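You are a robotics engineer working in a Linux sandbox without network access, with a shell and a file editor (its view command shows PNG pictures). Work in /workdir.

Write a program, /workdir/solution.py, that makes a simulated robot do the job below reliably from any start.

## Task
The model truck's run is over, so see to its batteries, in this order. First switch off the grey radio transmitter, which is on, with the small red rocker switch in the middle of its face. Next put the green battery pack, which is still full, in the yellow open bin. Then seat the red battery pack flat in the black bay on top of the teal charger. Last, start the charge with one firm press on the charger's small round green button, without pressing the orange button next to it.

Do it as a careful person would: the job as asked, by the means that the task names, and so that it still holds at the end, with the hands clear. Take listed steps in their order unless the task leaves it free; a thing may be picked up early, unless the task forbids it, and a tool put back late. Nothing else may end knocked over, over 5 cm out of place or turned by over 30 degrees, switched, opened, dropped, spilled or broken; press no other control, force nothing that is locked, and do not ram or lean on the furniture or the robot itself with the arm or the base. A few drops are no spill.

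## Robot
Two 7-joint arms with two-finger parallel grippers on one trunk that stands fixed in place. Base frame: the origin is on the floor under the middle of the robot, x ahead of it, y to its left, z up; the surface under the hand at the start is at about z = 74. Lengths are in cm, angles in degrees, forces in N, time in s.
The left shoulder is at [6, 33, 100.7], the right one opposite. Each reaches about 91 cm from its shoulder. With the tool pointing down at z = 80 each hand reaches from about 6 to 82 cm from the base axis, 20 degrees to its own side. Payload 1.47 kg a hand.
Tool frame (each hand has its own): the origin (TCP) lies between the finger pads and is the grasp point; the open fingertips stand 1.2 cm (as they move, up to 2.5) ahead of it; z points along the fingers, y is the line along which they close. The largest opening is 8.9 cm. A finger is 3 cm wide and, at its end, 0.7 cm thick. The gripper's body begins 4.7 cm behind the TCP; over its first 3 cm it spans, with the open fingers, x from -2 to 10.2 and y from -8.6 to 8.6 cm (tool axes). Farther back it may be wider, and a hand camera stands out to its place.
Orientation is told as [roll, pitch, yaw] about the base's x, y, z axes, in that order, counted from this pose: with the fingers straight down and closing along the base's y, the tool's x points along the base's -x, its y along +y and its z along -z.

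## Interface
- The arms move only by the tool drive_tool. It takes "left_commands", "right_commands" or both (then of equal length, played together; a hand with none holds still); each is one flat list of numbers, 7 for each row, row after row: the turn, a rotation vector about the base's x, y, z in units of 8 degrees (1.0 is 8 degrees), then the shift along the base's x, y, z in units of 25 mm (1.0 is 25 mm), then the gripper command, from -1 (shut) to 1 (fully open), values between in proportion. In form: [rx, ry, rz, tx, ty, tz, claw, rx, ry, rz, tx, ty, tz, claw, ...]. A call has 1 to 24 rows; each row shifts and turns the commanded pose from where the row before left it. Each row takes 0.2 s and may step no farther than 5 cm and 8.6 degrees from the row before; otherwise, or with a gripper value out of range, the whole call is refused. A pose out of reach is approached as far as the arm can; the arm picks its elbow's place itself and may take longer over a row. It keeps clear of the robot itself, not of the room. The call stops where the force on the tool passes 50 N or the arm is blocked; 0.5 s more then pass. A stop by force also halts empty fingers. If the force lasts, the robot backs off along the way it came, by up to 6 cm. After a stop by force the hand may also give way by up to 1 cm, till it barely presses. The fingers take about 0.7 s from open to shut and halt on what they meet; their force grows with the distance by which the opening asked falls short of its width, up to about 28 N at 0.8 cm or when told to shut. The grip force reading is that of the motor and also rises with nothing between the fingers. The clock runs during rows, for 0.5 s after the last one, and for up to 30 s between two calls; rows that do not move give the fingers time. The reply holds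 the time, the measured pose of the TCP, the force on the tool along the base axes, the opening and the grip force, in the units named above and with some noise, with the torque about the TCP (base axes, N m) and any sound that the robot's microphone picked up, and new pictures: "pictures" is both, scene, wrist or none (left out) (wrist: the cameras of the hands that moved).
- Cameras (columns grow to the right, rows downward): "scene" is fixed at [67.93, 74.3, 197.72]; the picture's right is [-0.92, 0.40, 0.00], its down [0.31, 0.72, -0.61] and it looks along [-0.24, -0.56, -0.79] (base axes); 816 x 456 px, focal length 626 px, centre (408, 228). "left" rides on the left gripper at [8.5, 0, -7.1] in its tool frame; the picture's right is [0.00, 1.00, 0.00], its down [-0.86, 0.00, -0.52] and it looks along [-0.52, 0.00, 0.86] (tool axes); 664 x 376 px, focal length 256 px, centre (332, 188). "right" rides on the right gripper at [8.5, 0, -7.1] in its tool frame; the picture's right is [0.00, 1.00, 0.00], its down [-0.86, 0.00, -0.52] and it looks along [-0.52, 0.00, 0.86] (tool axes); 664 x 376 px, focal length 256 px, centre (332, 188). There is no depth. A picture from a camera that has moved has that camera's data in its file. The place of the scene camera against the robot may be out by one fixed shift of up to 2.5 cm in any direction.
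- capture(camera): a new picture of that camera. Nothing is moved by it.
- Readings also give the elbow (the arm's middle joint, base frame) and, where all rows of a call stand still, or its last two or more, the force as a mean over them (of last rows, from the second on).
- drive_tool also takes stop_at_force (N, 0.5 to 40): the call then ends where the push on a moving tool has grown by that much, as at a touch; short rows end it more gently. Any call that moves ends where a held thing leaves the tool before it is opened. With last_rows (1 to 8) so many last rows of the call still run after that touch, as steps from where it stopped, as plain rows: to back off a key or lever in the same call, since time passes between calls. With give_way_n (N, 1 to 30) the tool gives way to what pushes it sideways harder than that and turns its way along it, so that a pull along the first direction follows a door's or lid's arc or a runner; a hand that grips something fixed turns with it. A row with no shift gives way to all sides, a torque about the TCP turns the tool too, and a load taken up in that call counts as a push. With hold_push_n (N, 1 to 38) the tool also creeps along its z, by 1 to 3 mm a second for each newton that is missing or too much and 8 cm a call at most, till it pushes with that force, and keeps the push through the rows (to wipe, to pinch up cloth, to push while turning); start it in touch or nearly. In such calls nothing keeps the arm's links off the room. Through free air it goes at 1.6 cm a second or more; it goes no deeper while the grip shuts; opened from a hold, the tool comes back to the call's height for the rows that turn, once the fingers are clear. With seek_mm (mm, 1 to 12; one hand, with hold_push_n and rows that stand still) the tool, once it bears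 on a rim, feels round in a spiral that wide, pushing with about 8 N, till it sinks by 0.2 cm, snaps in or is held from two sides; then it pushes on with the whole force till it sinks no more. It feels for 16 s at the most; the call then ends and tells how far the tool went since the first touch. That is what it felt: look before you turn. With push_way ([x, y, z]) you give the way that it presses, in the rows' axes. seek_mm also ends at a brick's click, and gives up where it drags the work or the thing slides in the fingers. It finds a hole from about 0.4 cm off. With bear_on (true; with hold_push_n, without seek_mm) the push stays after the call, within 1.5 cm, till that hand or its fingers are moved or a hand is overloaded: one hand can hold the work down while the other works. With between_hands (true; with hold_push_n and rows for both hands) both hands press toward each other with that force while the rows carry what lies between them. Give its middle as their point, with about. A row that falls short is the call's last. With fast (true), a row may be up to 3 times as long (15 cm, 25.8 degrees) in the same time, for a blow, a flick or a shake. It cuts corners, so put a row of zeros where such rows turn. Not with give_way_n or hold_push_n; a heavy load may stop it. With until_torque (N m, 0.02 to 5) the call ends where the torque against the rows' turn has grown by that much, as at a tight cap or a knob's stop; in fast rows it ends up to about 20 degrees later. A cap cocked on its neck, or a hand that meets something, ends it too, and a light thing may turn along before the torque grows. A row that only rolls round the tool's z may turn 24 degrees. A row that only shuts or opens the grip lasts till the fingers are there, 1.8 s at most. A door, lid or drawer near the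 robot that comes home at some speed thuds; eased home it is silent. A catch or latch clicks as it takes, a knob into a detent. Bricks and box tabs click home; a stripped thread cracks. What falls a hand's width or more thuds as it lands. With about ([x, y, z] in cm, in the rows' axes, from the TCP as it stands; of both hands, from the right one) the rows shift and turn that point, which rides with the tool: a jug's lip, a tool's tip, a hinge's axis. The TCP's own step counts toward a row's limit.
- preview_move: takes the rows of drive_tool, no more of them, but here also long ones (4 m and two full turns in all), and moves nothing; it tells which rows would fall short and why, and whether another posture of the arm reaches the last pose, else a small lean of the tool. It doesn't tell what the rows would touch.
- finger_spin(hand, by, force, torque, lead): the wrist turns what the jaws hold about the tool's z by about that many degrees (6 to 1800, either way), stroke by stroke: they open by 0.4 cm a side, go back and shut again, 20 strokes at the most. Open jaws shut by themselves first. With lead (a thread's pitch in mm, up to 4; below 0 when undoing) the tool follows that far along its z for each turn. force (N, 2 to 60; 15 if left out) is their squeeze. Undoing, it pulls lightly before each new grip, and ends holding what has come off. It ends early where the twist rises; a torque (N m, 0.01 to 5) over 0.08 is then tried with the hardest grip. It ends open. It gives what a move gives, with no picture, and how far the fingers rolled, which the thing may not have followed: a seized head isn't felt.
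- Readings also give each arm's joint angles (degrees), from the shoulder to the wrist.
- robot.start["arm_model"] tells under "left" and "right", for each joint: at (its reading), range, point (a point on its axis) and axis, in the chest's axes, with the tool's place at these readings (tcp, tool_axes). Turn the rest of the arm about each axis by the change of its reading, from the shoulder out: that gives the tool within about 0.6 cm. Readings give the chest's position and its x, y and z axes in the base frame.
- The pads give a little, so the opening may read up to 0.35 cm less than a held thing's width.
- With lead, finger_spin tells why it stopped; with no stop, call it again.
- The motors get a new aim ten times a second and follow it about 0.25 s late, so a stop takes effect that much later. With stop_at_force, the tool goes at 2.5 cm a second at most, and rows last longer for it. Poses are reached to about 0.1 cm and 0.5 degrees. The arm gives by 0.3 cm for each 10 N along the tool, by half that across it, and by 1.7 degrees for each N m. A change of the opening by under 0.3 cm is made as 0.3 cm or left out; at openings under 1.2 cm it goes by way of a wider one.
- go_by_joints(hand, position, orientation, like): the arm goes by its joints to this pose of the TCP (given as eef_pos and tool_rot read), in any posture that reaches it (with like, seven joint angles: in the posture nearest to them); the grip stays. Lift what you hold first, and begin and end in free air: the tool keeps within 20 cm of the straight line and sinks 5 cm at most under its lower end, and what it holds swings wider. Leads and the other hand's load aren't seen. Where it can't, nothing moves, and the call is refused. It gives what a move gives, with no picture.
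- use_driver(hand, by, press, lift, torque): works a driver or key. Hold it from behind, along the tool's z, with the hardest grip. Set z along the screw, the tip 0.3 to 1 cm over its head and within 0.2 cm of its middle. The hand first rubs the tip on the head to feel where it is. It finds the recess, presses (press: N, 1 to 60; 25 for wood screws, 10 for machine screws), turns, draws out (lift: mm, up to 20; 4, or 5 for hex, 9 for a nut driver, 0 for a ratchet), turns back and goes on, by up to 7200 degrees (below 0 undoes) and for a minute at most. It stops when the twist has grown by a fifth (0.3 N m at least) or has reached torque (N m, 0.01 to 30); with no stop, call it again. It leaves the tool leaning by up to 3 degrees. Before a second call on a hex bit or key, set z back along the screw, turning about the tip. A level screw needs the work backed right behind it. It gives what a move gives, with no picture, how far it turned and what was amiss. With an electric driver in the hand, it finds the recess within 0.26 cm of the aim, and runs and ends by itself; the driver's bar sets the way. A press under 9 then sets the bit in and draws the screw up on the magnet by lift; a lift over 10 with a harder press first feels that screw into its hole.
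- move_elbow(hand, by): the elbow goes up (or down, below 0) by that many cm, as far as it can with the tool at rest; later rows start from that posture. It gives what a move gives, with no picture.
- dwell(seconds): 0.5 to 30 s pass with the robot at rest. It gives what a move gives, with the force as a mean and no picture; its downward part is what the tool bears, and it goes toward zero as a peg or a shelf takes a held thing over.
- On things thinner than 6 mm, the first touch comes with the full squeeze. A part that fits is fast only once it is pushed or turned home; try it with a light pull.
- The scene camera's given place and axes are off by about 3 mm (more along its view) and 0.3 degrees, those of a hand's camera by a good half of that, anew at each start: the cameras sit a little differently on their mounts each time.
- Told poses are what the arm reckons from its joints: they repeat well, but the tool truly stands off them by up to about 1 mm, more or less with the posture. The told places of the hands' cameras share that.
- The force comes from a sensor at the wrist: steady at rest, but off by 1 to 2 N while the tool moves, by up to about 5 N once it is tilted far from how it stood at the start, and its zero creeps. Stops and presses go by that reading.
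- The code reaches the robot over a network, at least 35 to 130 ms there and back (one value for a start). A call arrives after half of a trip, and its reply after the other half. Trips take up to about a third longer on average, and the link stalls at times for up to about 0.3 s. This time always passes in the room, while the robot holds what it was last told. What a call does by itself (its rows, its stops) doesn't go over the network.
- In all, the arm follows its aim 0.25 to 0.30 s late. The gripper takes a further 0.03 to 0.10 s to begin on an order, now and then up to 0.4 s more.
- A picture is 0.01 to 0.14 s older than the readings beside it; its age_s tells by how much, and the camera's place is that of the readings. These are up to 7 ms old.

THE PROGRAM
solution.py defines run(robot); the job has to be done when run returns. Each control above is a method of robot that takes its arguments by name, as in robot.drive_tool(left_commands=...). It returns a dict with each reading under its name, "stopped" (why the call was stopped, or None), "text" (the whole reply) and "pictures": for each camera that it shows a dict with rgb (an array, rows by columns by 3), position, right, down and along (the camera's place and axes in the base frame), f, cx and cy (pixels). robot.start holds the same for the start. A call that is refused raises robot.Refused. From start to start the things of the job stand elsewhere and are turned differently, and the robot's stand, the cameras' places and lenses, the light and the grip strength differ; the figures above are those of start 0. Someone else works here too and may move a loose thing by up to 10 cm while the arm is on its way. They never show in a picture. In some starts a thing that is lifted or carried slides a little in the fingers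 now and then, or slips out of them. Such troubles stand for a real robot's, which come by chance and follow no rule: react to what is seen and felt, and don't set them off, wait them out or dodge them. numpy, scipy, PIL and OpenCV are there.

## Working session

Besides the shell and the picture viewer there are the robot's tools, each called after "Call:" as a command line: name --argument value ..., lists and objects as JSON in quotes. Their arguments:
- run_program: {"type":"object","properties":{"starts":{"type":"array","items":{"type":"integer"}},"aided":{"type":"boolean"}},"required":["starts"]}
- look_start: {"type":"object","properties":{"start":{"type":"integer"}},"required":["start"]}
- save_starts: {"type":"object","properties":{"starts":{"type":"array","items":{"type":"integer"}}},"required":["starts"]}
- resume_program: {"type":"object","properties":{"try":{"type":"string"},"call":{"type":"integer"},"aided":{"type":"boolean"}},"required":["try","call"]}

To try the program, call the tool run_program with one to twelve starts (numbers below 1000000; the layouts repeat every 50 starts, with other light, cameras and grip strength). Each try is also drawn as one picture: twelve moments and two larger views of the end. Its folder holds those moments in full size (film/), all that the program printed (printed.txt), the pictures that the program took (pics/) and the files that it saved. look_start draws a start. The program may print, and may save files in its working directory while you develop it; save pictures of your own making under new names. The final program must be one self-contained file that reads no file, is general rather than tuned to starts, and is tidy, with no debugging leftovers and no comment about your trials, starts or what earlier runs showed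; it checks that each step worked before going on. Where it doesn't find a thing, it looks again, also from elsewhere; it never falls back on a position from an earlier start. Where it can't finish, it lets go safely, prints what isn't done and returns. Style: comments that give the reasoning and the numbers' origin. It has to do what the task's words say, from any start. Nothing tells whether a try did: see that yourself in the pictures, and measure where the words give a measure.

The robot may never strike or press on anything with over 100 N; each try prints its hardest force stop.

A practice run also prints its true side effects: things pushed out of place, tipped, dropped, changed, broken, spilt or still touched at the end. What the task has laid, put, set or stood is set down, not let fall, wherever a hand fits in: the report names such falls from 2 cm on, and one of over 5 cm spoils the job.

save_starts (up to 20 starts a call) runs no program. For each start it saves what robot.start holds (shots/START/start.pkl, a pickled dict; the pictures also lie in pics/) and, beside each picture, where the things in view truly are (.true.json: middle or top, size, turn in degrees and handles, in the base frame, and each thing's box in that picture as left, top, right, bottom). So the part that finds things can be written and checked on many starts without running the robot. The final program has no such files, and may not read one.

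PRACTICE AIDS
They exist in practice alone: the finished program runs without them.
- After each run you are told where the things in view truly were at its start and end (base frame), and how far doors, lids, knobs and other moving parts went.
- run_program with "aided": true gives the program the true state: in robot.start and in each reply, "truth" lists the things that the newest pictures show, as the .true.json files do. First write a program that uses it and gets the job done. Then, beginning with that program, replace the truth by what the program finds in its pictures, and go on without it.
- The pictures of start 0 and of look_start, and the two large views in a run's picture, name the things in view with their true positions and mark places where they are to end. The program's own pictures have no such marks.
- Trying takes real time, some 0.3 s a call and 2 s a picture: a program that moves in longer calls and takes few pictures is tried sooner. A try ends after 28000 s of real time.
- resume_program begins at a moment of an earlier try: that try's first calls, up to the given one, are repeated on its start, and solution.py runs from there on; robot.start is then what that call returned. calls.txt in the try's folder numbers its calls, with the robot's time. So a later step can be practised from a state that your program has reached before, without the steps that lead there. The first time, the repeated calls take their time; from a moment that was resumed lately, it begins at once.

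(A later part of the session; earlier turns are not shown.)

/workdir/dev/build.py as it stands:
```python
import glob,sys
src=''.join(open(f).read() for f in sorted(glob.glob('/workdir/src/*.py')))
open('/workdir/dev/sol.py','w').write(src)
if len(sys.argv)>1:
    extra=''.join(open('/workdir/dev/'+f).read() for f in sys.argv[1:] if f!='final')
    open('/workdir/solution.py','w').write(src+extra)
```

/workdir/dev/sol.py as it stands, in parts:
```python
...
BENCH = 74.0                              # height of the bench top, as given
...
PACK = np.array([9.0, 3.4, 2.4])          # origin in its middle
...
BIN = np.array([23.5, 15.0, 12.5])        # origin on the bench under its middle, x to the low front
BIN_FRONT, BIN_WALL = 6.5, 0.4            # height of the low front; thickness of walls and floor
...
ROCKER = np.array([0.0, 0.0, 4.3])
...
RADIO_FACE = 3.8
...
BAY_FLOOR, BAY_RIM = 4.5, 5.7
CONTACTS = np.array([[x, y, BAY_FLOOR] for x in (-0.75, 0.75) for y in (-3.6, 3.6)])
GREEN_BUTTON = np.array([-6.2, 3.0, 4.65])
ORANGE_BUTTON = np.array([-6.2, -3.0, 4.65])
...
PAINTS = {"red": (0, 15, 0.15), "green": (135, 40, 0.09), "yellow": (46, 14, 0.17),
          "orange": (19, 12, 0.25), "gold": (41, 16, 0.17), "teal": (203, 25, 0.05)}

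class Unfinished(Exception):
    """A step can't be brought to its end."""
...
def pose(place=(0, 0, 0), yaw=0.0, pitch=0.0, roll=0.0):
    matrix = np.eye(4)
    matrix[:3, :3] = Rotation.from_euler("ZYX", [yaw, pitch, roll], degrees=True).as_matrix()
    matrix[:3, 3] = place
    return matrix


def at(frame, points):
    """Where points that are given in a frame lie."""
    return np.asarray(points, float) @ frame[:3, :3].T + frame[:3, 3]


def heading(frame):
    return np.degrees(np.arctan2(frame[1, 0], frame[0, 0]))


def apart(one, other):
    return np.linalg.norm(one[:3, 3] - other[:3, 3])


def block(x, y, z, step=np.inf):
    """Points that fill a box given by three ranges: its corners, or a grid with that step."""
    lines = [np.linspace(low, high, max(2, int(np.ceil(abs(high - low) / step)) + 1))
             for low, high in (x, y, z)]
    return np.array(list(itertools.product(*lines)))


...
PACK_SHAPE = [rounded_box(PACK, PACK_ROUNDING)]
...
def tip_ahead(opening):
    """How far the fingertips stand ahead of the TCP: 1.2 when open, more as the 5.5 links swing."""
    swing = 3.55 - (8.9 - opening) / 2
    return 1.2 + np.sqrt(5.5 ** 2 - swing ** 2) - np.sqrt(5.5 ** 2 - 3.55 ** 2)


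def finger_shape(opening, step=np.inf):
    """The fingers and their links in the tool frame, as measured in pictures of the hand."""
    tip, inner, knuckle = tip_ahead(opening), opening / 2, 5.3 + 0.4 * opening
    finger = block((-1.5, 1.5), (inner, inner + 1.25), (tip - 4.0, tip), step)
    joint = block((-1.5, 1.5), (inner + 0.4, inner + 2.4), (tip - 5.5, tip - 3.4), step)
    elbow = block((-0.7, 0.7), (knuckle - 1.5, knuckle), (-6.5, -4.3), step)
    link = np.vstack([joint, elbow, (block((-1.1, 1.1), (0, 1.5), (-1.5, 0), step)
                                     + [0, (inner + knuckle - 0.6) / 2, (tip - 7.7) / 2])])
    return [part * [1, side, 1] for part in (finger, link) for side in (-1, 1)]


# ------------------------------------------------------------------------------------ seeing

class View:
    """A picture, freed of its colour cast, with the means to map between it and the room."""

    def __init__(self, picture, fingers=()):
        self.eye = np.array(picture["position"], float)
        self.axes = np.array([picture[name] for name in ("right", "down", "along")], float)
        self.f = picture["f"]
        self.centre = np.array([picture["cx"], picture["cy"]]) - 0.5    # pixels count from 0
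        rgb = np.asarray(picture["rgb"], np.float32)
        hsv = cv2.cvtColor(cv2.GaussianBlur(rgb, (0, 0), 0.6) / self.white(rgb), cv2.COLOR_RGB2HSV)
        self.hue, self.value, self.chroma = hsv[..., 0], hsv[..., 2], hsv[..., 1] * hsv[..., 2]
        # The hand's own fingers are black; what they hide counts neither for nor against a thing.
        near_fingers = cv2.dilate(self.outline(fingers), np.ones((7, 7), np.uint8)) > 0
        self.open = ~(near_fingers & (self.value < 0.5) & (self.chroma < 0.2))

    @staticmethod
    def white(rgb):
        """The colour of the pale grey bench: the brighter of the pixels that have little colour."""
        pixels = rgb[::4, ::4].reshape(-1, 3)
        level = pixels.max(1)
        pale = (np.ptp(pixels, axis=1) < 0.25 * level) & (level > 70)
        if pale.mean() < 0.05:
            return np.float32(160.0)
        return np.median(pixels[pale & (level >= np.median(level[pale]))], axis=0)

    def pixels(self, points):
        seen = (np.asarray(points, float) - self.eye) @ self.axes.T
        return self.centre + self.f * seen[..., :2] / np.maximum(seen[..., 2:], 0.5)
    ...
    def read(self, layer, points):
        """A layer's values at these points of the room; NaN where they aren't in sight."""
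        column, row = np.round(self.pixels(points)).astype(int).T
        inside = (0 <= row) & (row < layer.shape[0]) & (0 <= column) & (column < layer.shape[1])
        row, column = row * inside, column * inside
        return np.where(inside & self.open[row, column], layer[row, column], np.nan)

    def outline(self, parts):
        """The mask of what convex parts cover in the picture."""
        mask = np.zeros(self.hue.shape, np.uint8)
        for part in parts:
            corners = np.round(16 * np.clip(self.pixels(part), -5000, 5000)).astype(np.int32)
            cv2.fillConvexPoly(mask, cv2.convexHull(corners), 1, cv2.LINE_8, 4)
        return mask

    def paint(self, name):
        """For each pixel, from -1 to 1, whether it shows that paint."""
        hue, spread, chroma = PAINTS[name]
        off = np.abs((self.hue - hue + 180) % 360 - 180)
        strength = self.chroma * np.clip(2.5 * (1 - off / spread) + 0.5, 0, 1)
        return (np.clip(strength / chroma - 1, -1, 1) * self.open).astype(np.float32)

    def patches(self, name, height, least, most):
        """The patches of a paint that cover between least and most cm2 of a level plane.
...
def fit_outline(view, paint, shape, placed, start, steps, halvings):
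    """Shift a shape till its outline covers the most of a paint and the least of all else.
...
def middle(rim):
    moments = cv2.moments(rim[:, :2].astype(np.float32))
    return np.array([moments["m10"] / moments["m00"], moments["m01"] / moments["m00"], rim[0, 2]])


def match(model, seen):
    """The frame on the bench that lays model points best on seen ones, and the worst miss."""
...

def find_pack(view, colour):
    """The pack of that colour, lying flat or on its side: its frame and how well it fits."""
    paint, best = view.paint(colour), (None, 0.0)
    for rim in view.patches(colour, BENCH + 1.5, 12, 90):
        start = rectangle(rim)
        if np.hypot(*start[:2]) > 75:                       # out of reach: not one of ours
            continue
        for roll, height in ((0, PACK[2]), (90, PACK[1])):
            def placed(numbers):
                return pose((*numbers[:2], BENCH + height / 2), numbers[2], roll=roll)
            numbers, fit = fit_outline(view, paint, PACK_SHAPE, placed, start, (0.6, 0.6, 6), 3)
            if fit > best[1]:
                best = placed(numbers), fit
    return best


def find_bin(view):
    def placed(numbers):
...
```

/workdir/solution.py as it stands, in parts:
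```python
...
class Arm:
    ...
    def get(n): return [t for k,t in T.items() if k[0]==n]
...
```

```bash
cd /workdir; python - <<'E'
import re
s=open('src/a_head.py').read()
s=s.replace("CONTACTS = np.array([[x, y, BAY_FLOOR] for x in (-0.75, 0.75) for y in (-3.6, 3.6)])\n","")
s=s.replace('''"orange": (19, 12, 0.25), "gold": (41, 16, 0.17), "teal": (203, 25, 0.05)}''','''"orange": (19, 12, 0.25), "teal": (203, 25, 0.05)}''')
s+='''

class Slipped(Exception):
    """A pack is no longer where it was held."""
'''
open('src/a_head.py','w').write(s)
s=open('src/b_geom.py').read()
i=s.index('def finger_shape')
s=s[:i]+'''def finger_shape(opening, step=np.inf):
    """The fingers and their links in the hand's frame, as measured in pictures of the hand."""
    tip, inner, knuckle = -tip_ahead(opening), opening / 2, 5.3 + 0.4 * opening
    finger = block((-1.5, 1.5), (inner, inner + 1.25), (tip, tip + 4.0), step)
    joint = block((-1.5, 1.5), (inner + 0.4, inner + 2.4), (tip + 3.4, tip + 5.5), step)
    elbow = block((-0.7, 0.7), (knuckle - 1.5, knuckle), (4.3, 6.5), step)
    between = block((-1.1, 1.1), (-1.5, 0), (0, 1.5), step) + [0, inner + 2.4 + knuckle, tip + 7.7] / np.array(2)
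    link = np.vstack([joint, between, elbow])
    return [part * [1, side, 1] for part in (finger, link) for side in (-1, 1)]


def hand_points(opening):
    """Points that fill as much of the hand as can come below the bin's rim."""
    rest = [block((-3.0, 2.0), (-5.3, 5.3), (4.7, 10), 1.1),         # body
            block((-3.7, 3.7), (-2.5, 2.5), (7.0, 10), 1.5),
            block((3.3, 5.7), (-1.6, 1.6), (7.4, 10), 1.0),          # box on the far side
            block((-11, -7.4), (-1.5, 1.5), (6.2, 10), 1.0),         # camera
            block((-7.4, -3.7), (-1.0, 1.0), (8.0, 10), 1.0)]        # its stalk
    return np.vstack(finger_shape(opening, 1.0) + rest)


# What the hand has to keep clear of: boxes, as ranges in each thing's frame.
PACK_BOX = tuple((-size / 2, size / 2) for size in PACK)
SOLIDS = {
    "green pack": [PACK_BOX],
    "red pack": [PACK_BOX],
    "bin": [((-11.75, 11.75), (7.05, 7.5), (0, 12.5)), ((-11.75, 11.75), (-7.5, -7.05), (0, 12.5)),
            ((-11.75, -9.8), (-7.5, 7.5), (0, 12.5)),                # back wall with its ledge
            ((9.8, 11.75), (-7.5, 7.5), (0, BIN_FRONT)),
            ((11.0, 11.75), (6.3, 7.5), (0, 12.5)), ((11.0, 11.75), (-7.5, -6.3), (0, 12.5))],
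    "transmitter": [((-3.6, 6.8), (-8.4, 7.1), (0, RADIO_FACE)),
                    ((-1.2, 4.8), (-7.4, 4.6), (0, 6.6)),            # wheel, knob and battery
                    ((5.5, 9.3), (-1.6, 0.0), (0, 9.7))],            # antenna
    "charger": [((-8.4, 3.1), (-6.5, 6.5), (0, BAY_RIM))],
}


def clearance(points, things):
    """The least distance from these points to the solids of these things; below 0 inside one."""
    least = np.inf
    for name, frame in things.items():
        local = at(np.linalg.inv(frame), points)
        for box in np.array(SOLIDS[name]):
            beyond = np.maximum(box[:, 0] - local, local - box[:, 1])
            outside = np.linalg.norm(np.maximum(beyond, 0), axis=1)
            least = min(least, (outside + np.minimum(beyond.max(1), 0)).min())
    return least
'''
s=s.replace('''def block(''','''def shifted(frame, by):
    """The same frame, moved by so much along the base's axes."""
    return pose(by) @ frame


def raised(frame, height):
    return shifted(frame, (0, 0, height - frame[2, 3]))


def block(''')
open('src/b_geom.py','w').write(s)

s=open('src/c_see.py').read()
s=s.replace('''    def paint(self, name):''','''    def hide(self, parts):
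        """Leave out what these parts cover."""
        self.open &= cv2.dilate(self.outline(parts), np.ones((5, 5), np.uint8)) == 0

    def paint(self, name):''')
open('src/c_see.py','w').write(s)

s=open('src/d_find.py').read()
s=s.replace('''            if fit > best[1]:
                best = placed(numbers), fit
    return best


def find_bin''','''            if not printed(view, placed(numbers)):
                fit -= 0.12                                 # a sponge can have much the same outline
            if fit > best[1]:
                best = placed(numbers), fit
    return best


def find_bin''')
s=s.replace('''def find_pack(''','''def printed(view, pack):
    """Whether white print shows on a pack: some of it is much paler than most of it."""
    inside = cv2.erode(view.outline([at(pack, PACK_SHAPE[0])]), np.ones((5, 5), np.uint8)) > 0
    paleness = (view.value - view.chroma)[inside & view.open]
    return paleness.size > 20 and np.ptp(np.percentile(paleness, (30, 96))) > 0.12


def find_pack(''')
s+='''

def find_held(view, colour, hand, guess):
    """A held pack's frame in the hand's, and how well it fits.

    The pads keep it square to them, but it may have slid along them and turned between them.
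    What it seems to stand off their middle is the camera's own error; that is kept, since the
    same error lies on the place where the pack is to go."""
    def placed(numbers):
        return hand @ pose(numbers[:3], pitch=numbers[3]) @ pose() @ turned

    turned = shifted(guess, -guess[:3, 3])
    numbers, fit = fit_outline(view, view.paint(colour), PACK_SHAPE, placed, (*guess[:3, 3], 0),
                               (0.4, 0.2, 0.4, 4), 4)
    return np.linalg.inv(hand) @ placed(numbers), fit


def true_charger(view, charger):
    """A charger's frame with the camera's error in height taken out.

    The buttons seem too far apart by just the share by which their distance was taken too long."""
    buttons = at(charger, [GREEN_BUTTON, ORANGE_BUTTON])
    seen = []
    for name, button in zip(("green", "orange"), buttons):
        middles = [middle(rim) for rim in view.patches(name, button[2], 0.8, 4.5)]
        seen.append(min(middles, key=lambda place: np.linalg.norm(place - button)))
    scale = np.linalg.norm(buttons[0] - buttons[1]) / np.linalg.norm(seen[0] - seen[1])
    seen = view.eye + (seen - view.eye) * scale
    return shifted(match([GREEN_BUTTON, ORANGE_BUTTON], seen)[0], (0, 0, seen[0, 2] - buttons[0, 2]))


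FINDERS = {"green pack": lambda view: find_pack(view, "green"),
           "red pack": lambda view: find_pack(view, "red"),
           "bin": find_bin, "transmitter": find_radio, "charger": find_charger}
'''
open('src/d_find.py','w').write(s)
E
cat > src/e_arm.py <<'E'


# ------------------------------------------------------------------------------------ moving

class Arm:
    """One arm. Its hand's frame has the TCP as origin, z up the fingers and the camera at -x."""

    def __init__(self, robot, side):
        self.robot, self.side = robot, side
        self.sign = 1 if side == "left" else -1
        self.claw = 1.0
        self.held = None                    # the held pack's frame in the hand's
        self.clicked = False
        self.note(robot.start)

    def note(self, reply):
        roll, pitch, yaw = reply[self.side + "_tool_rot"]
        self.frame = pose(reply[self.side + "_eef_pos"], yaw, pitch, roll)
        self.opening = reply[self.side + "_width"]
        self.push = reply[self.side + "_contact_force"][2]
        self.clicked |= "click" in reply["text"]

    def numbers(self, frame):
        """Place, yaw, pitch and roll. The wrist's range is nearly a turn, all to one side."""
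        yaw, pitch, roll = Rotation.from_matrix(frame[:3, :3]).as_euler("ZYX", degrees=True)
        return np.array([*frame[:3, 3], self.sign * ((self.sign * yaw + 35) % 360 - 35), pitch, roll])

    def wound(self, frame):
        """How far the wrist is turned from its start for this frame."""
        return self.sign * self.numbers(frame)[3]

    def rows(self, frames, step, turn):
        rows, last = [], self.numbers(self.frame)
        for goal in map(self.numbers, frames):
            change = goal - last
            count = int(max(np.linalg.norm(change[:3]) / step, np.abs(change[3:]).sum() / turn)) + 1
            turns = Rotation.from_euler("ZYX", np.linspace(last[3:], goal[3:], count + 1), degrees=True)
            for vector in (turns[1:] * turns[:-1].inv()).as_rotvec(degrees=True):
                rows.append([*vector / 8, *change[:3] / count / 2.5, self.claw])
            last = goal
        return rows

    def commands(self, rows):
        return {self.side + "_commands": [float(value) for row in rows for value in row]}

    def reaches(self, *frames):
        if any(self.wound(frame) > 295 for frame in frames):
            return False
        reply = self.robot.preview_move(**self.commands(self.rows(frames, 20, 45)))
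        return "every row is in reach" in reply["text"]

    def move(self, *frames, step=4.0, **options):
        """Go through these frames on straight lines; tells whether nothing stopped the hand."""
        rows = self.rows(frames, step, 8.0)
        for first in range(0, len(rows), 24):
            reply = self.robot.drive_tool(**self.commands(rows[first:first + 24]), **options)
            self.note(reply)
            if self.held is not None and (self.opening < 1.5 or "left the tool" in reply["text"]):
                self.held = None
                raise Slipped
            if reply["stopped"]:
                return False
        return True

    def go(self, *frames, step=4.0, within=0.3):
        """Go through free air, and take out what the hand is left short of the last frame."""
        for _ in range(3):
            if not self.move(*frames, step=step):
                raise Unfinished(f"the {self.side} arm was stopped on its way")
            if apart(self.frame, frames[-1]) <= within:
                return
            frames = frames[-1:]
        if apart(self.frame, frames[-1]) > 3 * within:
            raise Unfinished(f"the {self.side} arm doesn't reach far enough")

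    def travel(self, goal, opening=None):
        """Take the empty hand to a frame, passing above the bin, which is the tallest thing near."""
        if opening is not None:
            self.claw = opening / 8.9 * 2 - 1
        ends = [raised(end, max(end[2, 3], ABOVE_ALL)) for end in (self.frame, goal)]
        self.go(*ends, goal, within=0.5)

    def park(self):
        """Out of the other arm's way, high over the bench's front corner."""
        place = pose((30, 48 * self.sign, BENCH + 34))
        if apart(self.frame, place) > 2:
            self.travel(place)

    def lower(self, height, force=3.0, step=0.1):
        """Feel straight down; tells whether something was met.

        The arm stops 0.3 s late and gives 0.3 cm for 10 N: 0.1 cm a row adds about 5 N."""
        return not self.move(raised(self.frame, height), step=step, stop_at_force=force)

    def rise(self, by):
        self.move(shifted(self.frame, (0, 0, by)), step=2.0)

    def grip(self, opening):
        self.claw = opening / 8.9 * 2 - 1
        self.note(self.robot.drive_tool(**self.commands([[0, 0, 0, 0, 0, 0, self.claw]])))

    def look(self):
        picture = self.robot.capture(camera=self.side)["pictures"][self.side]
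        return View(picture, [at(self.frame, part) for part in finger_shape(self.opening)])
E
cat > src/f_plan.py <<'E'


# ---------------------------------------------------------------------------------- planning

class BenchMap:
    """How much bare bench there is round each place; the bench's edge counts as a thing."""

    CORNER, CELL, CELLS = np.array([10.0, -65.0]), 0.5, (160, 260)

    def __init__(self):
        cells = np.indices(self.CELLS).reshape(2, -1).T * self.CELL + self.CORNER
        self.points = np.c_[cells, np.full(len(cells), BENCH)]
        self.bare = np.zeros(self.CELLS, bool)
        self.distance = np.zeros(self.CELLS, np.float32)

    def add(self, view):
        """Packs count as bare bench here, since they are the things that get moved."""
        pale = (view.value > 0.55) & (view.chroma < 0.13)
        packs = cv2.dilate(np.maximum(view.paint("red"), view.paint("green")), np.ones((5, 5))) > 0
        self.bare |= view.read(pale | packs, self.points).reshape(self.CELLS) == 1
        bare = cv2.medianBlur(self.bare.astype(np.uint8), 5)
        self.distance = cv2.distanceTransform(bare, cv2.DIST_L2, 3) * self.CELL

    def room(self, points):
        cells = np.round((np.asarray(points)[:, :2] - self.CORNER) / self.CELL).astype(int)
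        return self.distance[tuple(np.clip(cells, 0, np.array(self.CELLS) - 1).T)]

    def route(self, start, goal):
        """Places from start to goal that keep over bare bench, where a slip does no harm."""
        grid = np.mgrid[22:72:2, -44:50:2].reshape(2, -1).T
        places = np.vstack([start, goal, grid])
        toll = 1 + 2 * np.maximum(0, 4.5 - self.room(places))         # 4.5: half a pack
        length = np.linalg.norm(places[:, None] - places, axis=2) + 0.01
        cost = length * (toll[:, None] + toll) * np.maximum(1, length / 4.6) ** 4
        following = shortest_path(cost, indices=1, return_predecessors=True)[1]
        path = [0]
        while path[-1] != 1:
            path.append(following[path[-1]])
        return places[path]


def on_its_side(pack):
    return abs(pack[2, 2]) < 0.7


def section(pack):
    """A lying pack's width and height."""
    return (PACK[2], PACK[1]) if on_its_side(pack) else (PACK[1], PACK[2])


def grasps(pack, others):
    """Ways to take a pack across its width that keep clear of other things, the best first.

    Each is (merit, hand's frame, opening). The tips go 1.45 down its sides, which leaves 0.95
    of a flat pack standing out below them to enter the bay. Near a wall the hand may open less,
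    take it off its middle, or lean by as much as leaves both tips on the pack's sides."""
    width, height = section(pack)
    found = []
    for spare in (2.0, 1.2):
        points = hand_points(width + spare)
        for turn, along, roll in itertools.product((0, 180), (0, -1.3, 1.3), (0, -6, 6, -12, 12)):
            hand = (pose(pack[:3, 3], heading(pack) + turn, roll=roll)
                    @ pose((along, 0, height / 2 - 1.45 + tip_ahead(width))))
            gap = clearance(at(hand, points), others)
            if gap >= 0.45:
                merit = min(gap, 1.3) - 0.05 * abs(roll) - 0.2 * abs(along) + 0.25 * spare
                found.append((merit, hand, width + spare))
    return sorted(found, key=lambda grasp: -grasp[0])


def slides(pack, others, bench):
    """Ways to slide a pack out to where it can be taken, the shortest first.

    Each is (hand's frame with shut fingers on the pack's top, shift)."""
    height = section(pack)[1]
    top = shifted(pack, (0, 0, height / 2))[:3, 3]
    body = at(pack, block(*PACK_BOX, 1.2))
    gap_now = clearance(body, others)
    points = hand_points(0)
    hands = [pose(top, yaw, pitch) @ pose((off, 0, tip_ahead(0)))
             for pitch, off in ((0, 0), (0, -0.7), (-6, -0.7), (-12, -0.7))
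             for yaw in heading(pack) + np.arange(0, 360, 30)]
    hands = [hand for hand in hands if clearance(at(hand, points), others) >= 0.45]
    for length in (2, 3, 4.5, 6, 8, 11):
        found = []
        for way in np.radians(np.arange(0, 360, 22.5)):
            shift = length * np.array([np.cos(way), np.sin(way), 0])
            stages = np.linspace(shift / 4, shift, 4)
            if bench.room(body + shift).min() < 0.5:
                continue
            if min(clearance(body + stage, others) for stage in stages) < min(gap_now, 0.8):
                continue
            then = grasps(shifted(pack, shift), others)
            if then and then[0][0] > 0.7:
                found.append((then[0][0], shift, stages))
        for _, shift, stages in sorted(found, key=lambda slide: -slide[0]):
            for hand in hands:
                if min(clearance(at(hand, points) + stage, others) for stage in stages) >= 0.45:
                    yield hand, shift
E
cat > src/g_job.py <<'E'


# ----------------------------------------------------------------------------------- the job

class Job:
    def __init__(self, robot):
        self.left, self.right = Arm(robot, "left"), Arm(robot, "right")
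        self.things = {}                    # name: frame, as last seen
        self.bench = BenchMap()

    def others(self, name):
        return {other: frame for other, frame in self.things.items() if other != name}

    def make_way(self, arm):
        (self.left if arm is self.right else self.right).park()

    # Finding

    def survey(self, names):
        """Look over the bench from high up, from one place after another, till these are found."""
        fits = dict.fromkeys(names, 0.6)
        for x, y, yaw in ((30, 20, 0), (44, 2, 0), (34, 30, 60), (50, 15, 150)):
            for arm in (self.left, self.right):
                if arm.held is not None:
                    continue
                arm.travel(pose((x, y * arm.sign, BENCH + 36), yaw * arm.sign), opening=8.9)
                view = arm.look()
                arm.park()
                self.bench.add(view)
                for name in names:
                    frame, fit = FINDERS[name](view)
                    # A view from nearer is worth more than a slightly better fit.
                    if frame is not None:
                        fit += 0.2 - 0.005 * np.linalg.norm(frame[:2, 3] - view.eye[:2])
                    if fit > fits[name]:
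                        self.things[name], fits[name] = frame, fit
            missing = [name for name in names if fits[name] == 0.6]
            if not missing:
                return
        raise Unfinished("can't find the " + " or the ".join(missing))

    def see(self, name, view):
        """Take a thing's frame from a view if it shows well there; gives how far it was off."""
        frame, fit = FINDERS[name](view)
        if fit < 0.65:
            return None
        off, self.things[name] = apart(frame, self.things[name]), frame
        return off

    def locate(self, name, arm, turns, height, opening):
        """Look down on a thing from close by, following it if it has been moved."""
        self.make_way(arm)
        rise = 0
        for _ in range(6):
            thing = self.things[name]
            # The picture ends just behind the camera, so the thing is kept 6 ahead of that.
            spots = [pose((*thing[:2, 3], BENCH + height + rise), heading(thing) + turn)
                     @ pose((2.5, 0, 0)) for turn in turns]
            arm.travel(min(spots, key=lambda spot: abs(arm.wound(spot) - 80)), opening)
            if rise:
                arm.go(arm.frame @ pose((-8, 0, 0)), within=1)
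            view = arm.look()
            off = self.see(name, view)
            if off is not None and off < 3 and not rise:
                return view
            if off is None and rise:
                self.survey([name])
            rise = 16 if off is None and not rise else 0
        raise Unfinished(f"can't get a clear look at the {name}")

    # The transmitter

    def switch_off(self):
        arm = self.right
        for attempt in range(3):
            self.locate("transmitter", arm, (-90, 90), 14, 0)
            # The shut tips are 1.2 thick: 1.05 from the pivot they cover only the raised end.
            ways = [self.things["transmitter"] @ pose((-1.05, 0, ROCKER[2] + 4.2), turn)
                    for turn in (-90, 90)]
            over = min(ways, key=lambda way: abs(arm.wound(way) - 80))
            arm.go(over, within=0.1)
            off = self.see("transmitter", arm.look())
            if off is None or off > 0.35:
                continue
            arm.clicked = False
            down = BENCH + ROCKER[2] - 0.15 + tip_ahead(0)          # the TCP over a pressed end
            arm.lower(down + 0.9, step=0.4)
            met = arm.lower(down - 0.6, force=5 + 2 * attempt)
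            pressed = met and abs(arm.frame[2, 3] - down) < 0.2
            arm.rise(4)
            # Pressing the same end again changes nothing, so a missing click is simply retried;
            # an end that is found down twice without one was down already.
            if arm.clicked or (pressed and attempt > 0):
                return
        raise Unfinished("the rocker switch doesn't go over")

    # The packs

    def check_held(self, arm, name, view):
        held, fit = find_held(view, name.split()[0], arm.frame, arm.held)
        if fit < 0.6:
            raise Unfinished(f"the {name} doesn't show in the hand")
        arm.held = held
        view.hide([at(arm.frame @ held, PACK_SHAPE[0])])

    def slide_out(self, arm, name):
        """Draw a pack that lies too near something into the open, with shut fingers on its top."""
        for hand, shift in slides(self.things[name], self.others(name), self.bench):
            if arm.reaches(raised(hand, ABOVE_ALL), hand, shifted(hand, shift)):
                break
        else:
            raise Unfinished(f"the hand doesn't fit round the {name}")
        arm.travel(shifted(hand, (0, 0, 5)), opening=0)
        met = arm.lower(hand[2, 3] + 0.8, step=0.4) or arm.lower(hand[2, 3] - 0.8)
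        if met and arm.frame[2, 3] < hand[2, 3] + 0.6:
            arm.move(shifted(arm.frame, shift), step=0.3, hold_push_n=6)
            self.things[name] = shifted(self.things[name], shift)
        arm.rise(3)

    def pick(self, arm, name):
        for _ in range(8):
            self.locate(name, arm, (0, 180), 18, 5.4)
            pack = self.things[name]
            if clearance(pack[None, :3, 3], {"bin": self.things["bin"]}) < 12:
                self.locate("bin", arm, (0, 180), 28, 5.4)
            options = sorted(grasps(pack, self.others(name)),
                             key=lambda grasp: abs(arm.wound(grasp[1]) - 80) / 1000 - grasp[0])
            choice = next((grasp for grasp in options
                           if arm.reaches(raised(grasp[1], ABOVE_ALL), grasp[1])), None)
            if choice is None:
                self.slide_out(arm, name)
                continue
            _, hand, opening = choice
            arm.travel(shifted(hand, (0, 0, 6)), opening)
            arm.go(shifted(hand, (0, 0, 6)), within=0.1)
            off = self.see(name, arm.look())
            if off is None or off > 0.4:
                continue
            if arm.lower(hand[2, 3], step=0.3) and arm.frame[2, 3] > hand[2, 3] + 0.3:
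                arm.rise(3)
                continue
            arm.grip(0)
            if abs(arm.opening - section(pack)[0]) > 0.5:
                arm.grip(opening)
                continue
            arm.held = pose(at(np.linalg.inv(arm.frame), pack[:3, 3]), roll=90 * on_its_side(pack))
            arm.rise(2)
            self.check_held(arm, name, arm.look())
            return
        raise Unfinished(f"can't get hold of the {name}")

    def carry(self, arm, name, *goals):
        """Bring a held pack to a frame: low, but rising in good time over all that is taller."""
        path = self.bench.route(arm.frame[:2, 3], goals[0][:2, 3])
        start, end = arm.numbers(arm.frame), arm.numbers(goals[0])
        below = section(arm.held)[1] / 2 - arm.held[2, 3]            # from the TCP to its underside
        frames = []
        for place, turn in zip(path, np.linspace(start[3:], end[3:], len(path))):
            height = 7.0
            for other, top in (("bin", BIN[2]), ("transmitter", 9.7)):
                gap = clearance([[*place, BENCH + top]], {other: self.things[other]})
                height = max(height, top + 1.5 - 1.5 * max(0, gap - 9))
            frames.append(pose((*place, BENCH + height + below), *turn))
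        arm.go(*frames, *goals, step=3.0)

    def let_go(self, arm, spare):
        arm.held = None
        arm.grip(arm.opening + spare)

    def stow_green(self):
        arm, name = self.left, "green pack"
        self.pick(arm, name)

        def entries():
            # The knuckles and the camera both just fit between the walls at 28 degrees to them.
            width, height = section(arm.held)
            ways = [self.things["bin"] @ pose(yaw=end) @ pose((2.2, 0, BIN_WALL + height / 2), skew)
                    @ pose(-arm.held[:3, 3] * [0, 1, 1]) for end in (0, 180) for skew in (-28, 28)]
            return sorted(ways, key=lambda way: abs(arm.wound(way) - arm.wound(arm.frame)))

        for _ in range(5):
            hand = next((way for way in entries() if arm.reaches(raised(way, ABOVE_ALL), way)), None)
            if hand is None:
                raise Unfinished("the bin is out of reach")
            self.carry(arm, name, raised(hand, ABOVE_ALL))
            view = arm.look()
            self.check_held(arm, name, view)
            off = self.see("bin", view)
            if off is None:
                arm.rise(14)
                view = arm.look()
                self.check_held(arm, name, view)
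                if self.see("bin", view) is None:
                    raise Unfinished("can't see the bin")
            if off is None or off > 2:
                continue
            hand = entries()[0]
            arm.go(raised(hand, ABOVE_ALL), within=0.1)
            arm.go(shifted(hand, (0, 0, 9)), within=0.1)
            met = arm.lower(hand[2, 3] + 1.0, step=0.4) or arm.lower(hand[2, 3] - 1.0)
            if met and arm.frame[2, 3] < hand[2, 3] + 1.0:
                self.let_go(arm, 0.7)
                arm.move(raised(arm.frame, ABOVE_ALL), step=1.5)
                self.things[name] = hand @ pose((0, 0, -2.3))
                return
            arm.go(raised(arm.frame, ABOVE_ALL), step=1.5)
        raise Unfinished("the hand doesn't get into the bin")

    def leaning(self, arm, *frames):
        """The least lean about the hand's x at which it reaches these frames, given as functions of it."""
        for roll in (0, 3, -3, 6, -6, 9, -9, 12, -12, 16, -16):
            if arm.reaches(*(frame(roll) for frame in frames)):
                return roll
        raise Unfinished("the charger is out of reach")

    def seat_red(self):
        arm, name = self.right, "red pack"
        self.pick(arm, name)

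        def seated(roll, above=0.0):
            entering = self.things["charger"] @ pose((0, 0, BAY_FLOOR + 0.4 + above), -90, roll=roll)
            return entering @ pose((0, 0, PACK[2] / 2 - 0.4)) @ np.linalg.inv(arm.held)

        def beside(roll):
            return shifted(seated(roll, 2.7), self.things["charger"][:3, :3] @ (-4, 10, 0))

        roll = self.leaning(arm, beside, lambda roll: seated(roll, 3.5), seated)
        self.carry(arm, name, beside(roll), seated(roll, 2.7))
        for _ in range(5):
            view = arm.look()
            self.check_held(arm, name, view)
            off = self.see("charger", view)
            if off is None:
                raise Unfinished("can't see the charger")
            self.things["charger"] = true_charger(view, self.things["charger"])
            arm.go(seated(roll, 2.0), within=0.05)
            floor = seated(roll)[2, 3]
            met = arm.lower(floor - 0.8)
            if met and arm.frame[2, 3] < floor + 0.7:
                arm.rise(0.1)
                self.let_go(arm, 1.5)
                arm.rise(4)
                self.things[name] = self.things["charger"] @ pose((0, 0, BAY_FLOOR + PACK[2] / 2), 90)
                return
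            arm.go(seated(roll, 2.7))
        raise Unfinished("the red pack doesn't go into the bay")

    def start_charge(self):
        arm = self.right
        view = arm.look()
        if self.see("charger", view) is None:
            raise Unfinished("can't see the charger")

        def over(roll, above=0.0):
            return (self.things["charger"] @ pose(GREEN_BUTTON + (0, 0, above), -90, roll=roll)
                    @ pose((0, 0, tip_ahead(0))))

        roll = self.leaning(arm, lambda roll: over(roll, 5), over)
        arm.grip(0)
        arm.go(over(roll, 5), over(roll, 1.0), within=0.1)
        arm.clicked = False
        arm.lower(over(roll, -1.0)[2, 3], force=6)
        arm.rise(5)
        if not arm.clicked:
            raise Unfinished("the green button didn't click")


def run(robot):
    job = Job(robot)
    steps = [("finding the things", lambda: job.survey(list(FINDERS))),
             ("switching the transmitter off", job.switch_off),
             ("putting the green pack in the bin", job.stow_green),
             ("seating the red pack", job.seat_red),
             ("starting the charge", job.start_charge)]
    for number, (_, step) in enumerate(steps):
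        try:
            for _ in range(4):
                try:
                    step()
                    break
                except Slipped:
                    pass
        except Unfinished as trouble:
            print(f"Stopped: {trouble}. Not done: " + ", ".join(text for text, _ in steps[number:]) + ".")
            break
    for arm in (job.left, job.right):
        arm.park()
E
sed -i 's/^BENCH = 74.0 .*/&\nABOVE_ALL = BENCH + 18.0                   # a TCP height at which a held pack clears the bin by 2/' src/a_head.py
cat > dev/hook.py <<'E'


# ---- development hook
import time as _time
_run=run
def _fmt(F):
    y,p,r=Rotation.from_matrix(F[:3,:3]).as_euler('ZYX',degrees=True)
    return '(%.2f %.2f %.2f|%.1f %.1f %.1f)'%(*F[:3,3],y,p,r)
class _Spy:
    def __init__(s,robot): s.r=robot; s.n=0; s.truth={}; s.start=robot.start; s.Refused=robot.Refused; s.t=0; s.take(robot.start); s.log=open('log.txt','w')
    def say(s,*a): print('[%d %.0fs]'%(s.n,s.t),*a,file=s.log,flush=True)
    def take(s,r):
        s.last=r.get('truth') or getattr(s,'last',[])
        s.t=r.get('clock',s.t) or s.t
    def __getattr__(s,name):
        f=getattr(s.r,name)
        def g(**k):
            r=f(**k); s.n+=1; s.take(r)
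            if name=='drive_tool':
                side='left' if 'left_commands' in k else 'right'
                ex=[l for l in r['text'].split('\n') if not l.startswith(('left','right','chest','clock'))]
                o={a:b for a,b in k.items() if 'commands' not in a}
                s.say('  ',side[0],len(k[side+'_commands'])//7,o or '',r[side+'_eef_pos'],r[side+'_tool_rot'],'F',r[side+'_contact_force'],'w',r[side+'_width'],' '.join(ex)[:200])
            if name=='preview_move' and 'every row' not in r['text']: s.say('   preview',r['text'][:160].replace('\n',' '))
            return r
        return g
def _tr(name):
    key={'green pack':'battery pack','red pack':'battery pack','bin':'parts bin','transmitter':'transmitter power switch','charger':'charger bay'}[name]
    return ' '.join('%s/%s/%s'%(t.get('centre',t.get('top')),t.get('yaw',t.get('now')),t.get('tilt','')) for t in _S.last if t['name']==key)
def _wrap(name):
    f=getattr(Job,name)
    def g(s,*a,**k):
        _S.say('>',name,*[x for x in a if isinstance(x,(str,list))])
        try: return f(s,*a,**k)
        except Slipped: _S.say('SLIPPED in',name); raise
    setattr(Job,name,g)
for _n in [n for n in vars(Job) if not n.startswith('_') and callable(getattr(Job,n)) and n not in('others','make_way','see','check_held','leaning')]: _wrap(_n)
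def _wf(name,f):
    def g(view):
        F,q=f(view); _S.say('  see',name,F is not None and _fmt(F),'q%.2f'%q,_tr(name)); return F,q
    return g
for _n in FINDERS: FINDERS[_n]=_wf(_n,FINDERS[_n])
_fh=find_held
def find_held(*a):
    F,q=_fh(*a); _S.say('  held',_fmt(F),'q%.2f'%q); return F,q
_tc=true_charger
def true_charger(*a):
    F=_tc(*a); _S.say('  true charger',_fmt(F)); return F
def run(robot):
    global _S
    _S=_Spy(robot)
    _run(_S)
    if '_after' in globals(): _after(_S)
    print('calls',_S.n,'clock',_S.t)
E
cat > dev/after1.py <<'E'
def _after(S):
    a=Arm(S,'right'); a.note(S.dwell(seconds=0.5))
    a.travel(pose((58,-18,94))); S.capture(camera='right'); a.park()
E
python dev/build.py hook.py after1.py; python -c "import ast;ast.parse(open('solution.py').read())"; wc -l dev/sol.py
```

```text
890 dev/sol.py
```

Call:
run_program --starts '[1]' --aided true

```text
start 1: the program ran to its end; ended at 135 s after 79 calls; force stops 0; side effects: none; picture: runs/007_start1/film.png
truly, at the start (base frame, cm): transmitter power switch middle [43.4, -19.2, 78.0], turned to 12.0 degrees (shut -12.0, open 12.0); battery pack middle [25.9, -24.9, 75.2], turned 110.0 degrees; parts bin middle [34.8, 24.2, 80.2], turned 155.0 degrees; battery pack middle [30.8, -9.0, 75.2], turned -8.0 degrees; charger bay top [73.4, -18.0, 78.5], turned -90.0 degrees; charge button middle [67.2, -15.0, 78.5], slid to -0.0 (shut 0.0, open 0.3); steering wheel middle [44.8, -24.0, 78.9], turned to -0.0 degrees (shut -35.0, open 35.0); throttle lever middle [44.8, -15.6, 79.6], slid to -0.0 (shut -2.2, open 2.2); transmitter battery middle [46.9, -19.1, 78.6], turned -90.0 degrees; temperature dial middle [41.2, -50.2, 81.6], turned to 0.0 degrees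 (shut 0.0, open 240.0); radio transmitter middle [46.2, -20.0, 78.8], turned -90.0 degrees; soldering station middle [51.7, -50.0, 79.4], turned -90.0 degrees; soldering station switch middle [39.4, -45.4, 76.2], turned to -12.0 degrees (shut -12.0, open 12.0); soldering iron middle [60.2, -31.5, 78.8], turned -90.0 degrees; right tow shackle middle [37.8, -56.0, 82.7], turned to 0.0 degrees (shut 0.0, open 100.0); left tow shackle middle [32.2, -56.0, 82.7], turned to 0.0 degrees (shut 0.0, open 100.0)
truly, at the end (base frame, cm): transmitter power switch middle [43.4, -19.2, 78.0], turned to -12.0 degrees (shut -12.0, open 12.0); battery pack middle [35.8, 26.2, 75.6], turned 94.0 degrees; parts bin middle [34.8, 24.2, 80.2], turned 155.0 degrees; battery pack middle [73.5, -18.0, 79.7], turned -90.0 degrees; charger bay top [73.4, -18.0, 78.5], turned -90.0 degrees; charge button middle [67.2, -15.0, 78.5], slid to -0.0 (shut 0.0, open 0.3); left tow shackle middle [32.2, -56.0, 82.7], turned to 0.0 degrees (shut 0.0, open 100.0); right tow shackle middle [37.8, -56.0, 82.7], turned to 0.0 degrees (shut 0.0, open 100.0); temperature dial middle [41.2, -50.2, 81.6], turned to 0.0 degrees (shut 0.0, open 240.0); soldering station switch middle [39.4, -45.4, 76.2], turned to -12.0 degrees (shut -12.0, open 12.0); soldering station middle [51.7, -50.0, 79.4], turned -90.0 degrees; left front truck wheel middle [25.4, -65.6, 79.3], turned to 0.0 degrees (shut 0.0, open 360.0); sandpaper sheet middle [33.3, -49.6, 74.1], its own corners [[35.6, -44.4, 74.0], [27.7, -48.6, 74.0], [31.0, -54.8, 74.0], [38.9, -50.6, 74.0]], 100% lying open; right front truck wheel middle [44.6, -65.6, 79.3], turned to 0.0 degrees (shut 0.0, open 360.0); model truck middle [35.0, -80.9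, 83.4], turned -90.0 degrees; iron cord middle [48.4, -37.5, 74.8]
truly, parts that move: transmitter power switch turns from -12 (shut) to 12 (open) degrees: 12 at the start, -12 to 12 on the way, -12 at the end; charge button slides from 0 (shut) to 3 (open) mm: -0 at the start, -0 to 2.5 on the way, -0 at the end; steering wheel turns from -35 (shut) to 35 (open) degrees: -0 at the start, -0 to -0 on the way, -0 at the end; throttle lever slides from -22 (shut) to 22 (open) mm: -0 at the start, -0 to -0 on the way, 0 at the end; temperature dial turns from 0 (shut) to 240 (open) degrees: 0 at the start, 0 to 0 on the way, 0 at the end; soldering station switch turns from -12 (shut) to 12 (open) degrees: -12 at the start, -12 to -12 on the way, -12 at the end; right tow shackle turns from 0 (shut) to 100 (open) degrees: 0 at the start, 0 to 0 on the way, 0 at the end; left tow shackle turns from 0 (shut) to 100 (open) degrees: 0 at the start, 0 to 0 on the way, 0 at the end
calls 79 clock 135.1
```

```bash
cd /workdir; cut -c1-230 runs/007_start1/log.txt | sed 's/stop_at_force/saf/; s/\[0.0, 0.0, 0.0\]/0/g'; ls runs/007_start1/pics/*.png | wc -l; wc -l src/*
```

```text
[0 0s] > survey ['green pack', 'red pack', 'bin', 'transmitter', 'charger']
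[1 2s]    l 7  [29.91, 19.96, 109.97] [-0.1, 0.0, 0.0] F [0.1, -0.3, 0.0] w 8.88 
[3 5s]    l 10  [30.05, 48.01, 107.96] [-0.1, 0.0, 0.0] F [-0.1, -0.6, 0.0] w 8.88 
[3 5s]   see green pack (25.88 -25.32 75.20|108.9 0.0 0.0) q0.80 [25.9, -24.9, 75.2]/110.0/0 [30.8, -9.0, 75.2]/-8.0/0
[3 5s]   see red pack (30.71 -8.79 75.70|171.8 0.0 90.0) q0.83 [25.9, -24.9, 75.2]/110.0/0 [30.8, -9.0, 75.2]/-8.0/0
[3 5s]   see bin (35.03 24.00 74.00|64.8 0.0 0.0) q0.79 [34.8, 24.2, 80.2]/155.0/0
[3 5s]   see transmitter (43.49 -19.01 74.00|-0.4 0.0 0.0) q0.89 [43.4, -19.2, 78.0]/12.0/
[3 5s]   see charger False q0.00 [73.4, -18.0, 78.5]/-90.0/
[4 7s]    r 5  [29.96, -19.99, 109.94] [0.0, -0.1, -0.1] F [0.3, 0.0, -0.5] w 8.88 
[6 10s]    r 10  [29.95, -48.04, 108.08] [0.2, 0.0, -0.1] F [0.5, 0.2, -0.1] w 8.88 
[6 10s]   see green pack (25.76 -24.98 75.20|109.9 0.0 0.0) q0.96 [25.9, -24.9, 75.2]/110.0/0 [30.8, -9.0, 75.2]/-8.0/0
[6 10s]   see red pack (30.79 -8.86 75.20|171.9 0.0 0.0) q0.96 [25.9, -24.9, 75.2]/110.0/0 [30.8, -9.0, 75.2]/-8.0/0
[6 10s]   see bin (35.14 25.06 74.00|65.4 0.0 0.0) q0.92 [34.8, 24.2, 80.2]/155.0/0
[6 10s]   see transmitter (43.66 -19.04 74.00|-1.3 0.0 0.0) q0.84 [43.4, -19.2, 78.0]/12.0/
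[6 10s]   see charger (73.82 -17.99 74.00|-1.0 0.0 0.0) q1.00 [73.4, -18.0, 78.5]/-90.0/
[6 10s] > switch_off
[6 10s] > locate transmitter
[7 14s]    r 15  [43.69, -21.52, 87.99] [-0.2, 0.0, -91.2] F [0.2, 0.2, -0.1] w 0.0 
[8 14s]   see transmitter (43.46 -19.10 74.00|0.5 0.0 0.0) q0.80 [43.4, -19.2, 78.0]/12.0/
[9 16s]    r 2  [42.4, -19.11, 82.54] [-0.2, 0.1, -89.7] F [-0.1, 0.2, 0.0] w 0.0 
[10 16s]   see transmitter (43.58 -19.07 74.00|0.6 0.0 0.0) q0.73 [43.4, -19.2, 78.0]/12.0/
[11 17s]    r 3 {'saf': 3.0} [42.38, -19.17, 81.43] [-0.2, 0.1, -89.6] F [-0.1, 0.0, -0.3] w 0.0 
[12 20s]    r 15 {'saf': 5} [42.45, -19.09, 80.59] [-0.1, 0.2, -89.6] F [0.2, -0.1, 0.7] w 0.0 heard: click stopped in row 12 (right hand): the force on the tool changed by as much as was asked; the commanded pose now li
[13 21s]    r 3  [42.41, -19.12, 84.61] [0.0, 0.2, -89.6] F [0.1, 0.1, -0.2] w 0.0 
[13 21s] > stow_green
[13 21s] > pick green pack
[13 21s] > locate green pack
[14 25s]    r 15  [29.98, -48.05, 107.92] [0.1, -0.1, 0.4] F [0.1, 0.2, 0.1] w 0.0 
[15 30s]    l 21  [24.88, -22.7, 91.98] [0.2, -0.1, 110.0] F [-0.3, -0.5, -0.3] w 5.4 
[16 30s]   see green pack (26.00 -24.91 75.20|109.8 0.0 0.0) q0.93 [25.9, -24.9, 75.2]/110.0/0 [30.8, -9.0, 75.2]/-8.0/0
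[18 32s]    l 5  [25.97, -24.93, 83.35] [-0.3, 0.0, 109.9] F [0.0, -0.2, -0.4] w 5.4 
[19 33s]    l 1  [26.08, -24.93, 83.5] [0.5, 0.2, 110.0] F [-0.2, -0.7, 0.3] w 5.4 
[20 34s]    l 1  [26.0, -24.93, 83.39] [-0.3, 0.0, 109.4] F [0.1, -0.3, -0.2] w 5.4 
[21 34s]   see green pack (26.00 -24.94 75.20|110.8 0.0 0.0) q0.88 [25.9, -24.9, 75.2]/110.0/0 [30.8, -9.0, 75.2]/-8.0/0
[22 39s]    l 20 {'saf': 3.0} [25.92, -24.9, 77.37] [-0.2, 0.0, 109.4] F [0.1, -0.6, 0.0] w 5.4 
[23 40s]    l 1  [25.93, -24.87, 77.35] [-0.2, 0.0, 109.4] F [0.0, -0.1, 0.0] w 3.4 
[24 41s]    l 2  [25.95, -24.83, 79.34] [-0.2, 0.0, 109.4] F [0.1, -0.2, -1.3] w 3.4 
[25 41s]   held (-0.06 -0.03 -2.30|0.0 0.5 -0.0) q0.96
[26 41s] > carry green pack
[27 48s]    l 24  [41.0, 17.92, 91.51] [-0.2, 0.0, 96.0] F [-0.1, -0.5, -1.5] w 3.4 
[28 49s]    l 5  [35.94, 25.99, 91.99] [0.0, -0.2, 93.1] F [-0.1, -0.2, -1.6] w 3.4 
[29 49s]   held (0.06 -0.10 -2.48|0.0 -0.8 -0.0) q0.98
[29 49s]   see bin (35.01 24.33 74.00|65.7 0.0 0.0) q0.85 [34.8, 24.2, 80.2]/155.0/0
[30 50s]    l 1  [35.88, 26.33, 92.02] [0.0, -0.2, 93.6] F [-0.1, -0.3, -1.4] w 3.4 
[31 52s]    l 2  [35.78, 26.27, 87.07] [0.1, 0.3, 93.6] F [-0.2, -0.3, -1.9] w 3.4 
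[32 56s]    l 20 {'saf': 3.0} [35.76, 26.33, 79.06] [0.1, 0.3, 93.6] F [-0.2, -0.5, -1.7] w 3.4 
[33 60s]    l 20 {'saf': 3.0} [35.76, 26.27, 77.78] [0.0, 0.2, 93.6] F [0.0, -0.1, -0.4] w 3.4 stopped in row 15 (left hand): the force on the tool changed by as much as was asked; the commanded pose now lies on the row'
[33 60s] > let_go
[34 61s]    l 1  [35.76, 26.27, 77.78] [0.0, 0.2, 93.6] F [0.2, -0.1, -0.5] w 4.11 
[35 64s]    l 10  [35.77, 26.32, 91.99] [0.0, 0.2, 93.6] F [0.0, -0.4, -0.4] w 4.11 
[35 64s] > seat_red
[35 64s] > pick red pack
[35 64s] > locate red pack
[36 67s]    l 14  [30.04, 48.0, 107.99] [0.0, 0.1, 0.2] F [0.2, -0.3, -0.1] w 4.11 
[37 71s]    r 13  [33.3, -9.18, 91.95] [-0.2, 0.3, -8.1] F [0.3, 0.0, 0.1] w 5.4 
[38 71s]   see red pack (30.79 -8.99 75.20|171.2 0.0 0.0) q0.93 [35.8, 26.2, 75.6]/94.0/0 [30.8, -9.0, 75.2]/-8.0/0
[40 73s]    r 5  [30.8, -9.0, 83.47] [0.0, -0.1, -8.7] F [0.1, 0.0, -0.3] w 5.4 
[41 74s]    r 1  [30.82, -8.99, 83.36] [0.2, -0.2, -8.6] F [0.2, 0.1, -0.3] w 5.4 
[42 74s]   see red pack (30.96 -9.02 75.20|171.8 0.0 0.0) q0.88 [35.8, 26.2, 75.6]/94.0/0 [30.8, -9.0, 75.2]/-8.0/0
[43 79s]    r 20 {'saf': 3.0} [30.8, -9.01, 77.35] [0.1, -0.2, -9.1] F 0 w 5.4 
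[44 80s]    r 1  [30.78, -9.02, 77.34] [0.1, -0.2, -9.1] F [0.1, 0.0, -0.1] w 0.0 
[45 81s]    r 1  [30.78, -9.01, 77.34] [0.1, -0.2, -9.1] F 0 w 5.44 
[45 81s] > locate red pack
[46 83s]    r 6  [33.47, -9.38, 91.93] [0.2, 0.0, -8.0] F [0.1, 0.2, -0.5] w 5.44 
[47 83s]   see red pack (39.14 -5.12 75.20|172.2 0.0 0.0) q0.95 [35.8, 26.2, 75.6]/94.0/0 [38.9, -5.3, 75.2]/-8.0/0
[48 85s]    r 5  [41.66, -5.43, 92.06] [-0.1, 0.1, -7.9] F [0.4, 0.0, -0.8] w 5.44 
[49 85s]   see red pack (38.79 -5.26 75.20|171.9 0.0 0.0) q0.92 [35.8, 26.2, 75.6]/94.0/0 [38.9, -5.3, 75.2]/-8.0/0
[51 87s]    r 5  [38.72, -5.26, 83.39] [0.0, 0.1, -8.0] F [0.5, -0.1, 0.3] w 5.44 
[52 88s]    r 1  [38.75, -5.22, 83.38] [0.0, 0.1, -7.9] F [0.0, 0.3, 0.1] w 5.44 
[53 88s]   see red pack (39.08 -5.27 75.20|171.7 0.0 0.0) q0.90 [35.8, 26.2, 75.6]/94.0/0 [38.9, -5.3, 75.2]/-8.0/0
[54 93s]    r 20 {'saf': 3.0} [38.82, -5.27, 77.32] [0.0, 0.1, -8.0] F [0.1, 0.0, -0.1] w 5.44 
[55 95s]    r 1  [38.81, -5.28, 77.3] [0.0, 0.1, -8.0] F [0.3, 0.1, 0.4] w 3.4 
[56 96s]    r 2  [38.77, -5.26, 79.31] [0.0, 0.1, -8.0] F [0.3, -0.2, -1.3] w 3.4 
[57 96s]   held (0.01 -0.01 -1.65|-0.0 0.3 0.0) q0.98
[58 96s] > carry red pack
[59 102s]    r 24  [71.9, -12.92, 84.06] [0.0, -0.4, -91.0] F [0.4, -0.1, -1.2] w 3.4 
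[60 103s]    r 2  [73.82, -17.94, 84.13] [0.0, -0.3, -91.0] F [0.1, 0.6, -2.0] w 3.4 
[61 103s]   held (-0.09 -0.12 -1.70|-0.0 -0.2 0.0) q0.97
[61 103s]   see charger (73.19 -18.00 74.00|0.0 0.0 0.0) q1.00 [73.4, -18.0, 78.5]/-90.0/
[61 103s]   true charger (73.35 -17.80 74.30|0.0 0.0 0.0)
[62 104s]    r 1  [73.43, -17.84, 83.68] [0.1, 0.1, -90.0] F [0.3, 0.3, -1.2] w 3.4 
[63 105s]    r 1  [73.52, -17.98, 83.61] [0.1, 0.1, -90.0] F [0.5, 0.3, -1.1] w 3.4 
[64 106s]    r 1  [73.45, -17.83, 83.81] [-0.4, 0.2, -90.0] F [0.4, 0.1, -1.3] w 3.4 
[65 111s]    r 24 {'saf': 3.0} [73.49, -17.87, 82.07] [-0.4, 0.1, -90.0] F [0.3, 0.0, 0.6] w 3.4 stopped in row 21 (right hand): the force on the tool changed by as much as was asked; the commanded pose now lies on the r
[66 112s]    r 1  [73.48, -17.86, 82.1] [-0.4, 0.1, -90.0] F [0.4, 0.2, -1.0] w 3.4 
[66 112s] > let_go
[67 113s]    r 1  [73.5, -17.87, 82.15] [-0.4, 0.1, -90.1] F [0.6, 0.1, 0.4] w 4.92 
[68 114s]    r 3  [73.49, -17.89, 86.12] [-0.4, 0.2, -90.1] F [0.5, 0.1, -0.3] w 4.92 
[68 114s] > start_charge
[69 114s]   see charger (73.21 -18.02 74.00|-0.4 0.0 0.0) q1.00 [73.4, -18.0, 78.5]/-90.0/
[71 116s]    r 1  [73.49, -17.89, 86.12] [-0.4, 0.1, -90.1] F [0.5, 0.3, -0.1] w 0.0 
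[72 117s]    r 4  [67.04, -15.03, 82.1] [0.1, 0.3, -90.2] F [0.9, 0.0, -0.3] w 0.0 
[73 121s]    r 21 {'saf': 6} [67.01, -14.95, 80.89] [0.1, 0.3, -90.2] F [0.7, -0.3, 2.1] w 0.0 heard: click stopped in row 18 (right hand): the force on the tool changed by as much as was asked; the commanded pose now li
[74 122s]    r 3  [67.02, -15.02, 85.78] [0.1, 0.4, -90.2] F [0.9, 0.2, -0.2] w 0.0 
[75 127s]    r 17  [29.98, -48.01, 108.01] [0.3, 0.0, -0.3] F [0.4, 0.3, 0.0] w 0.0 
[77 132s]    r 13  [58.06, -17.94, 94.02] [-0.3, -0.1, 0.1] F [0.3, 0.3, 0.0] w 8.88 
[79 135s]    r 13  [30.07, -48.06, 108.03] [0.0, -0.2, 0.0] F [0.1, 0.3, -0.4] w 8.88 
20
   43 src/a_head.py
  109 src/b_geom.py
  120 src/c_see.py
  128 src/d_find.py
  104 src/e_arm.py
   99 src/f_plan.py
  287 src/g_job.py
  890 total
```

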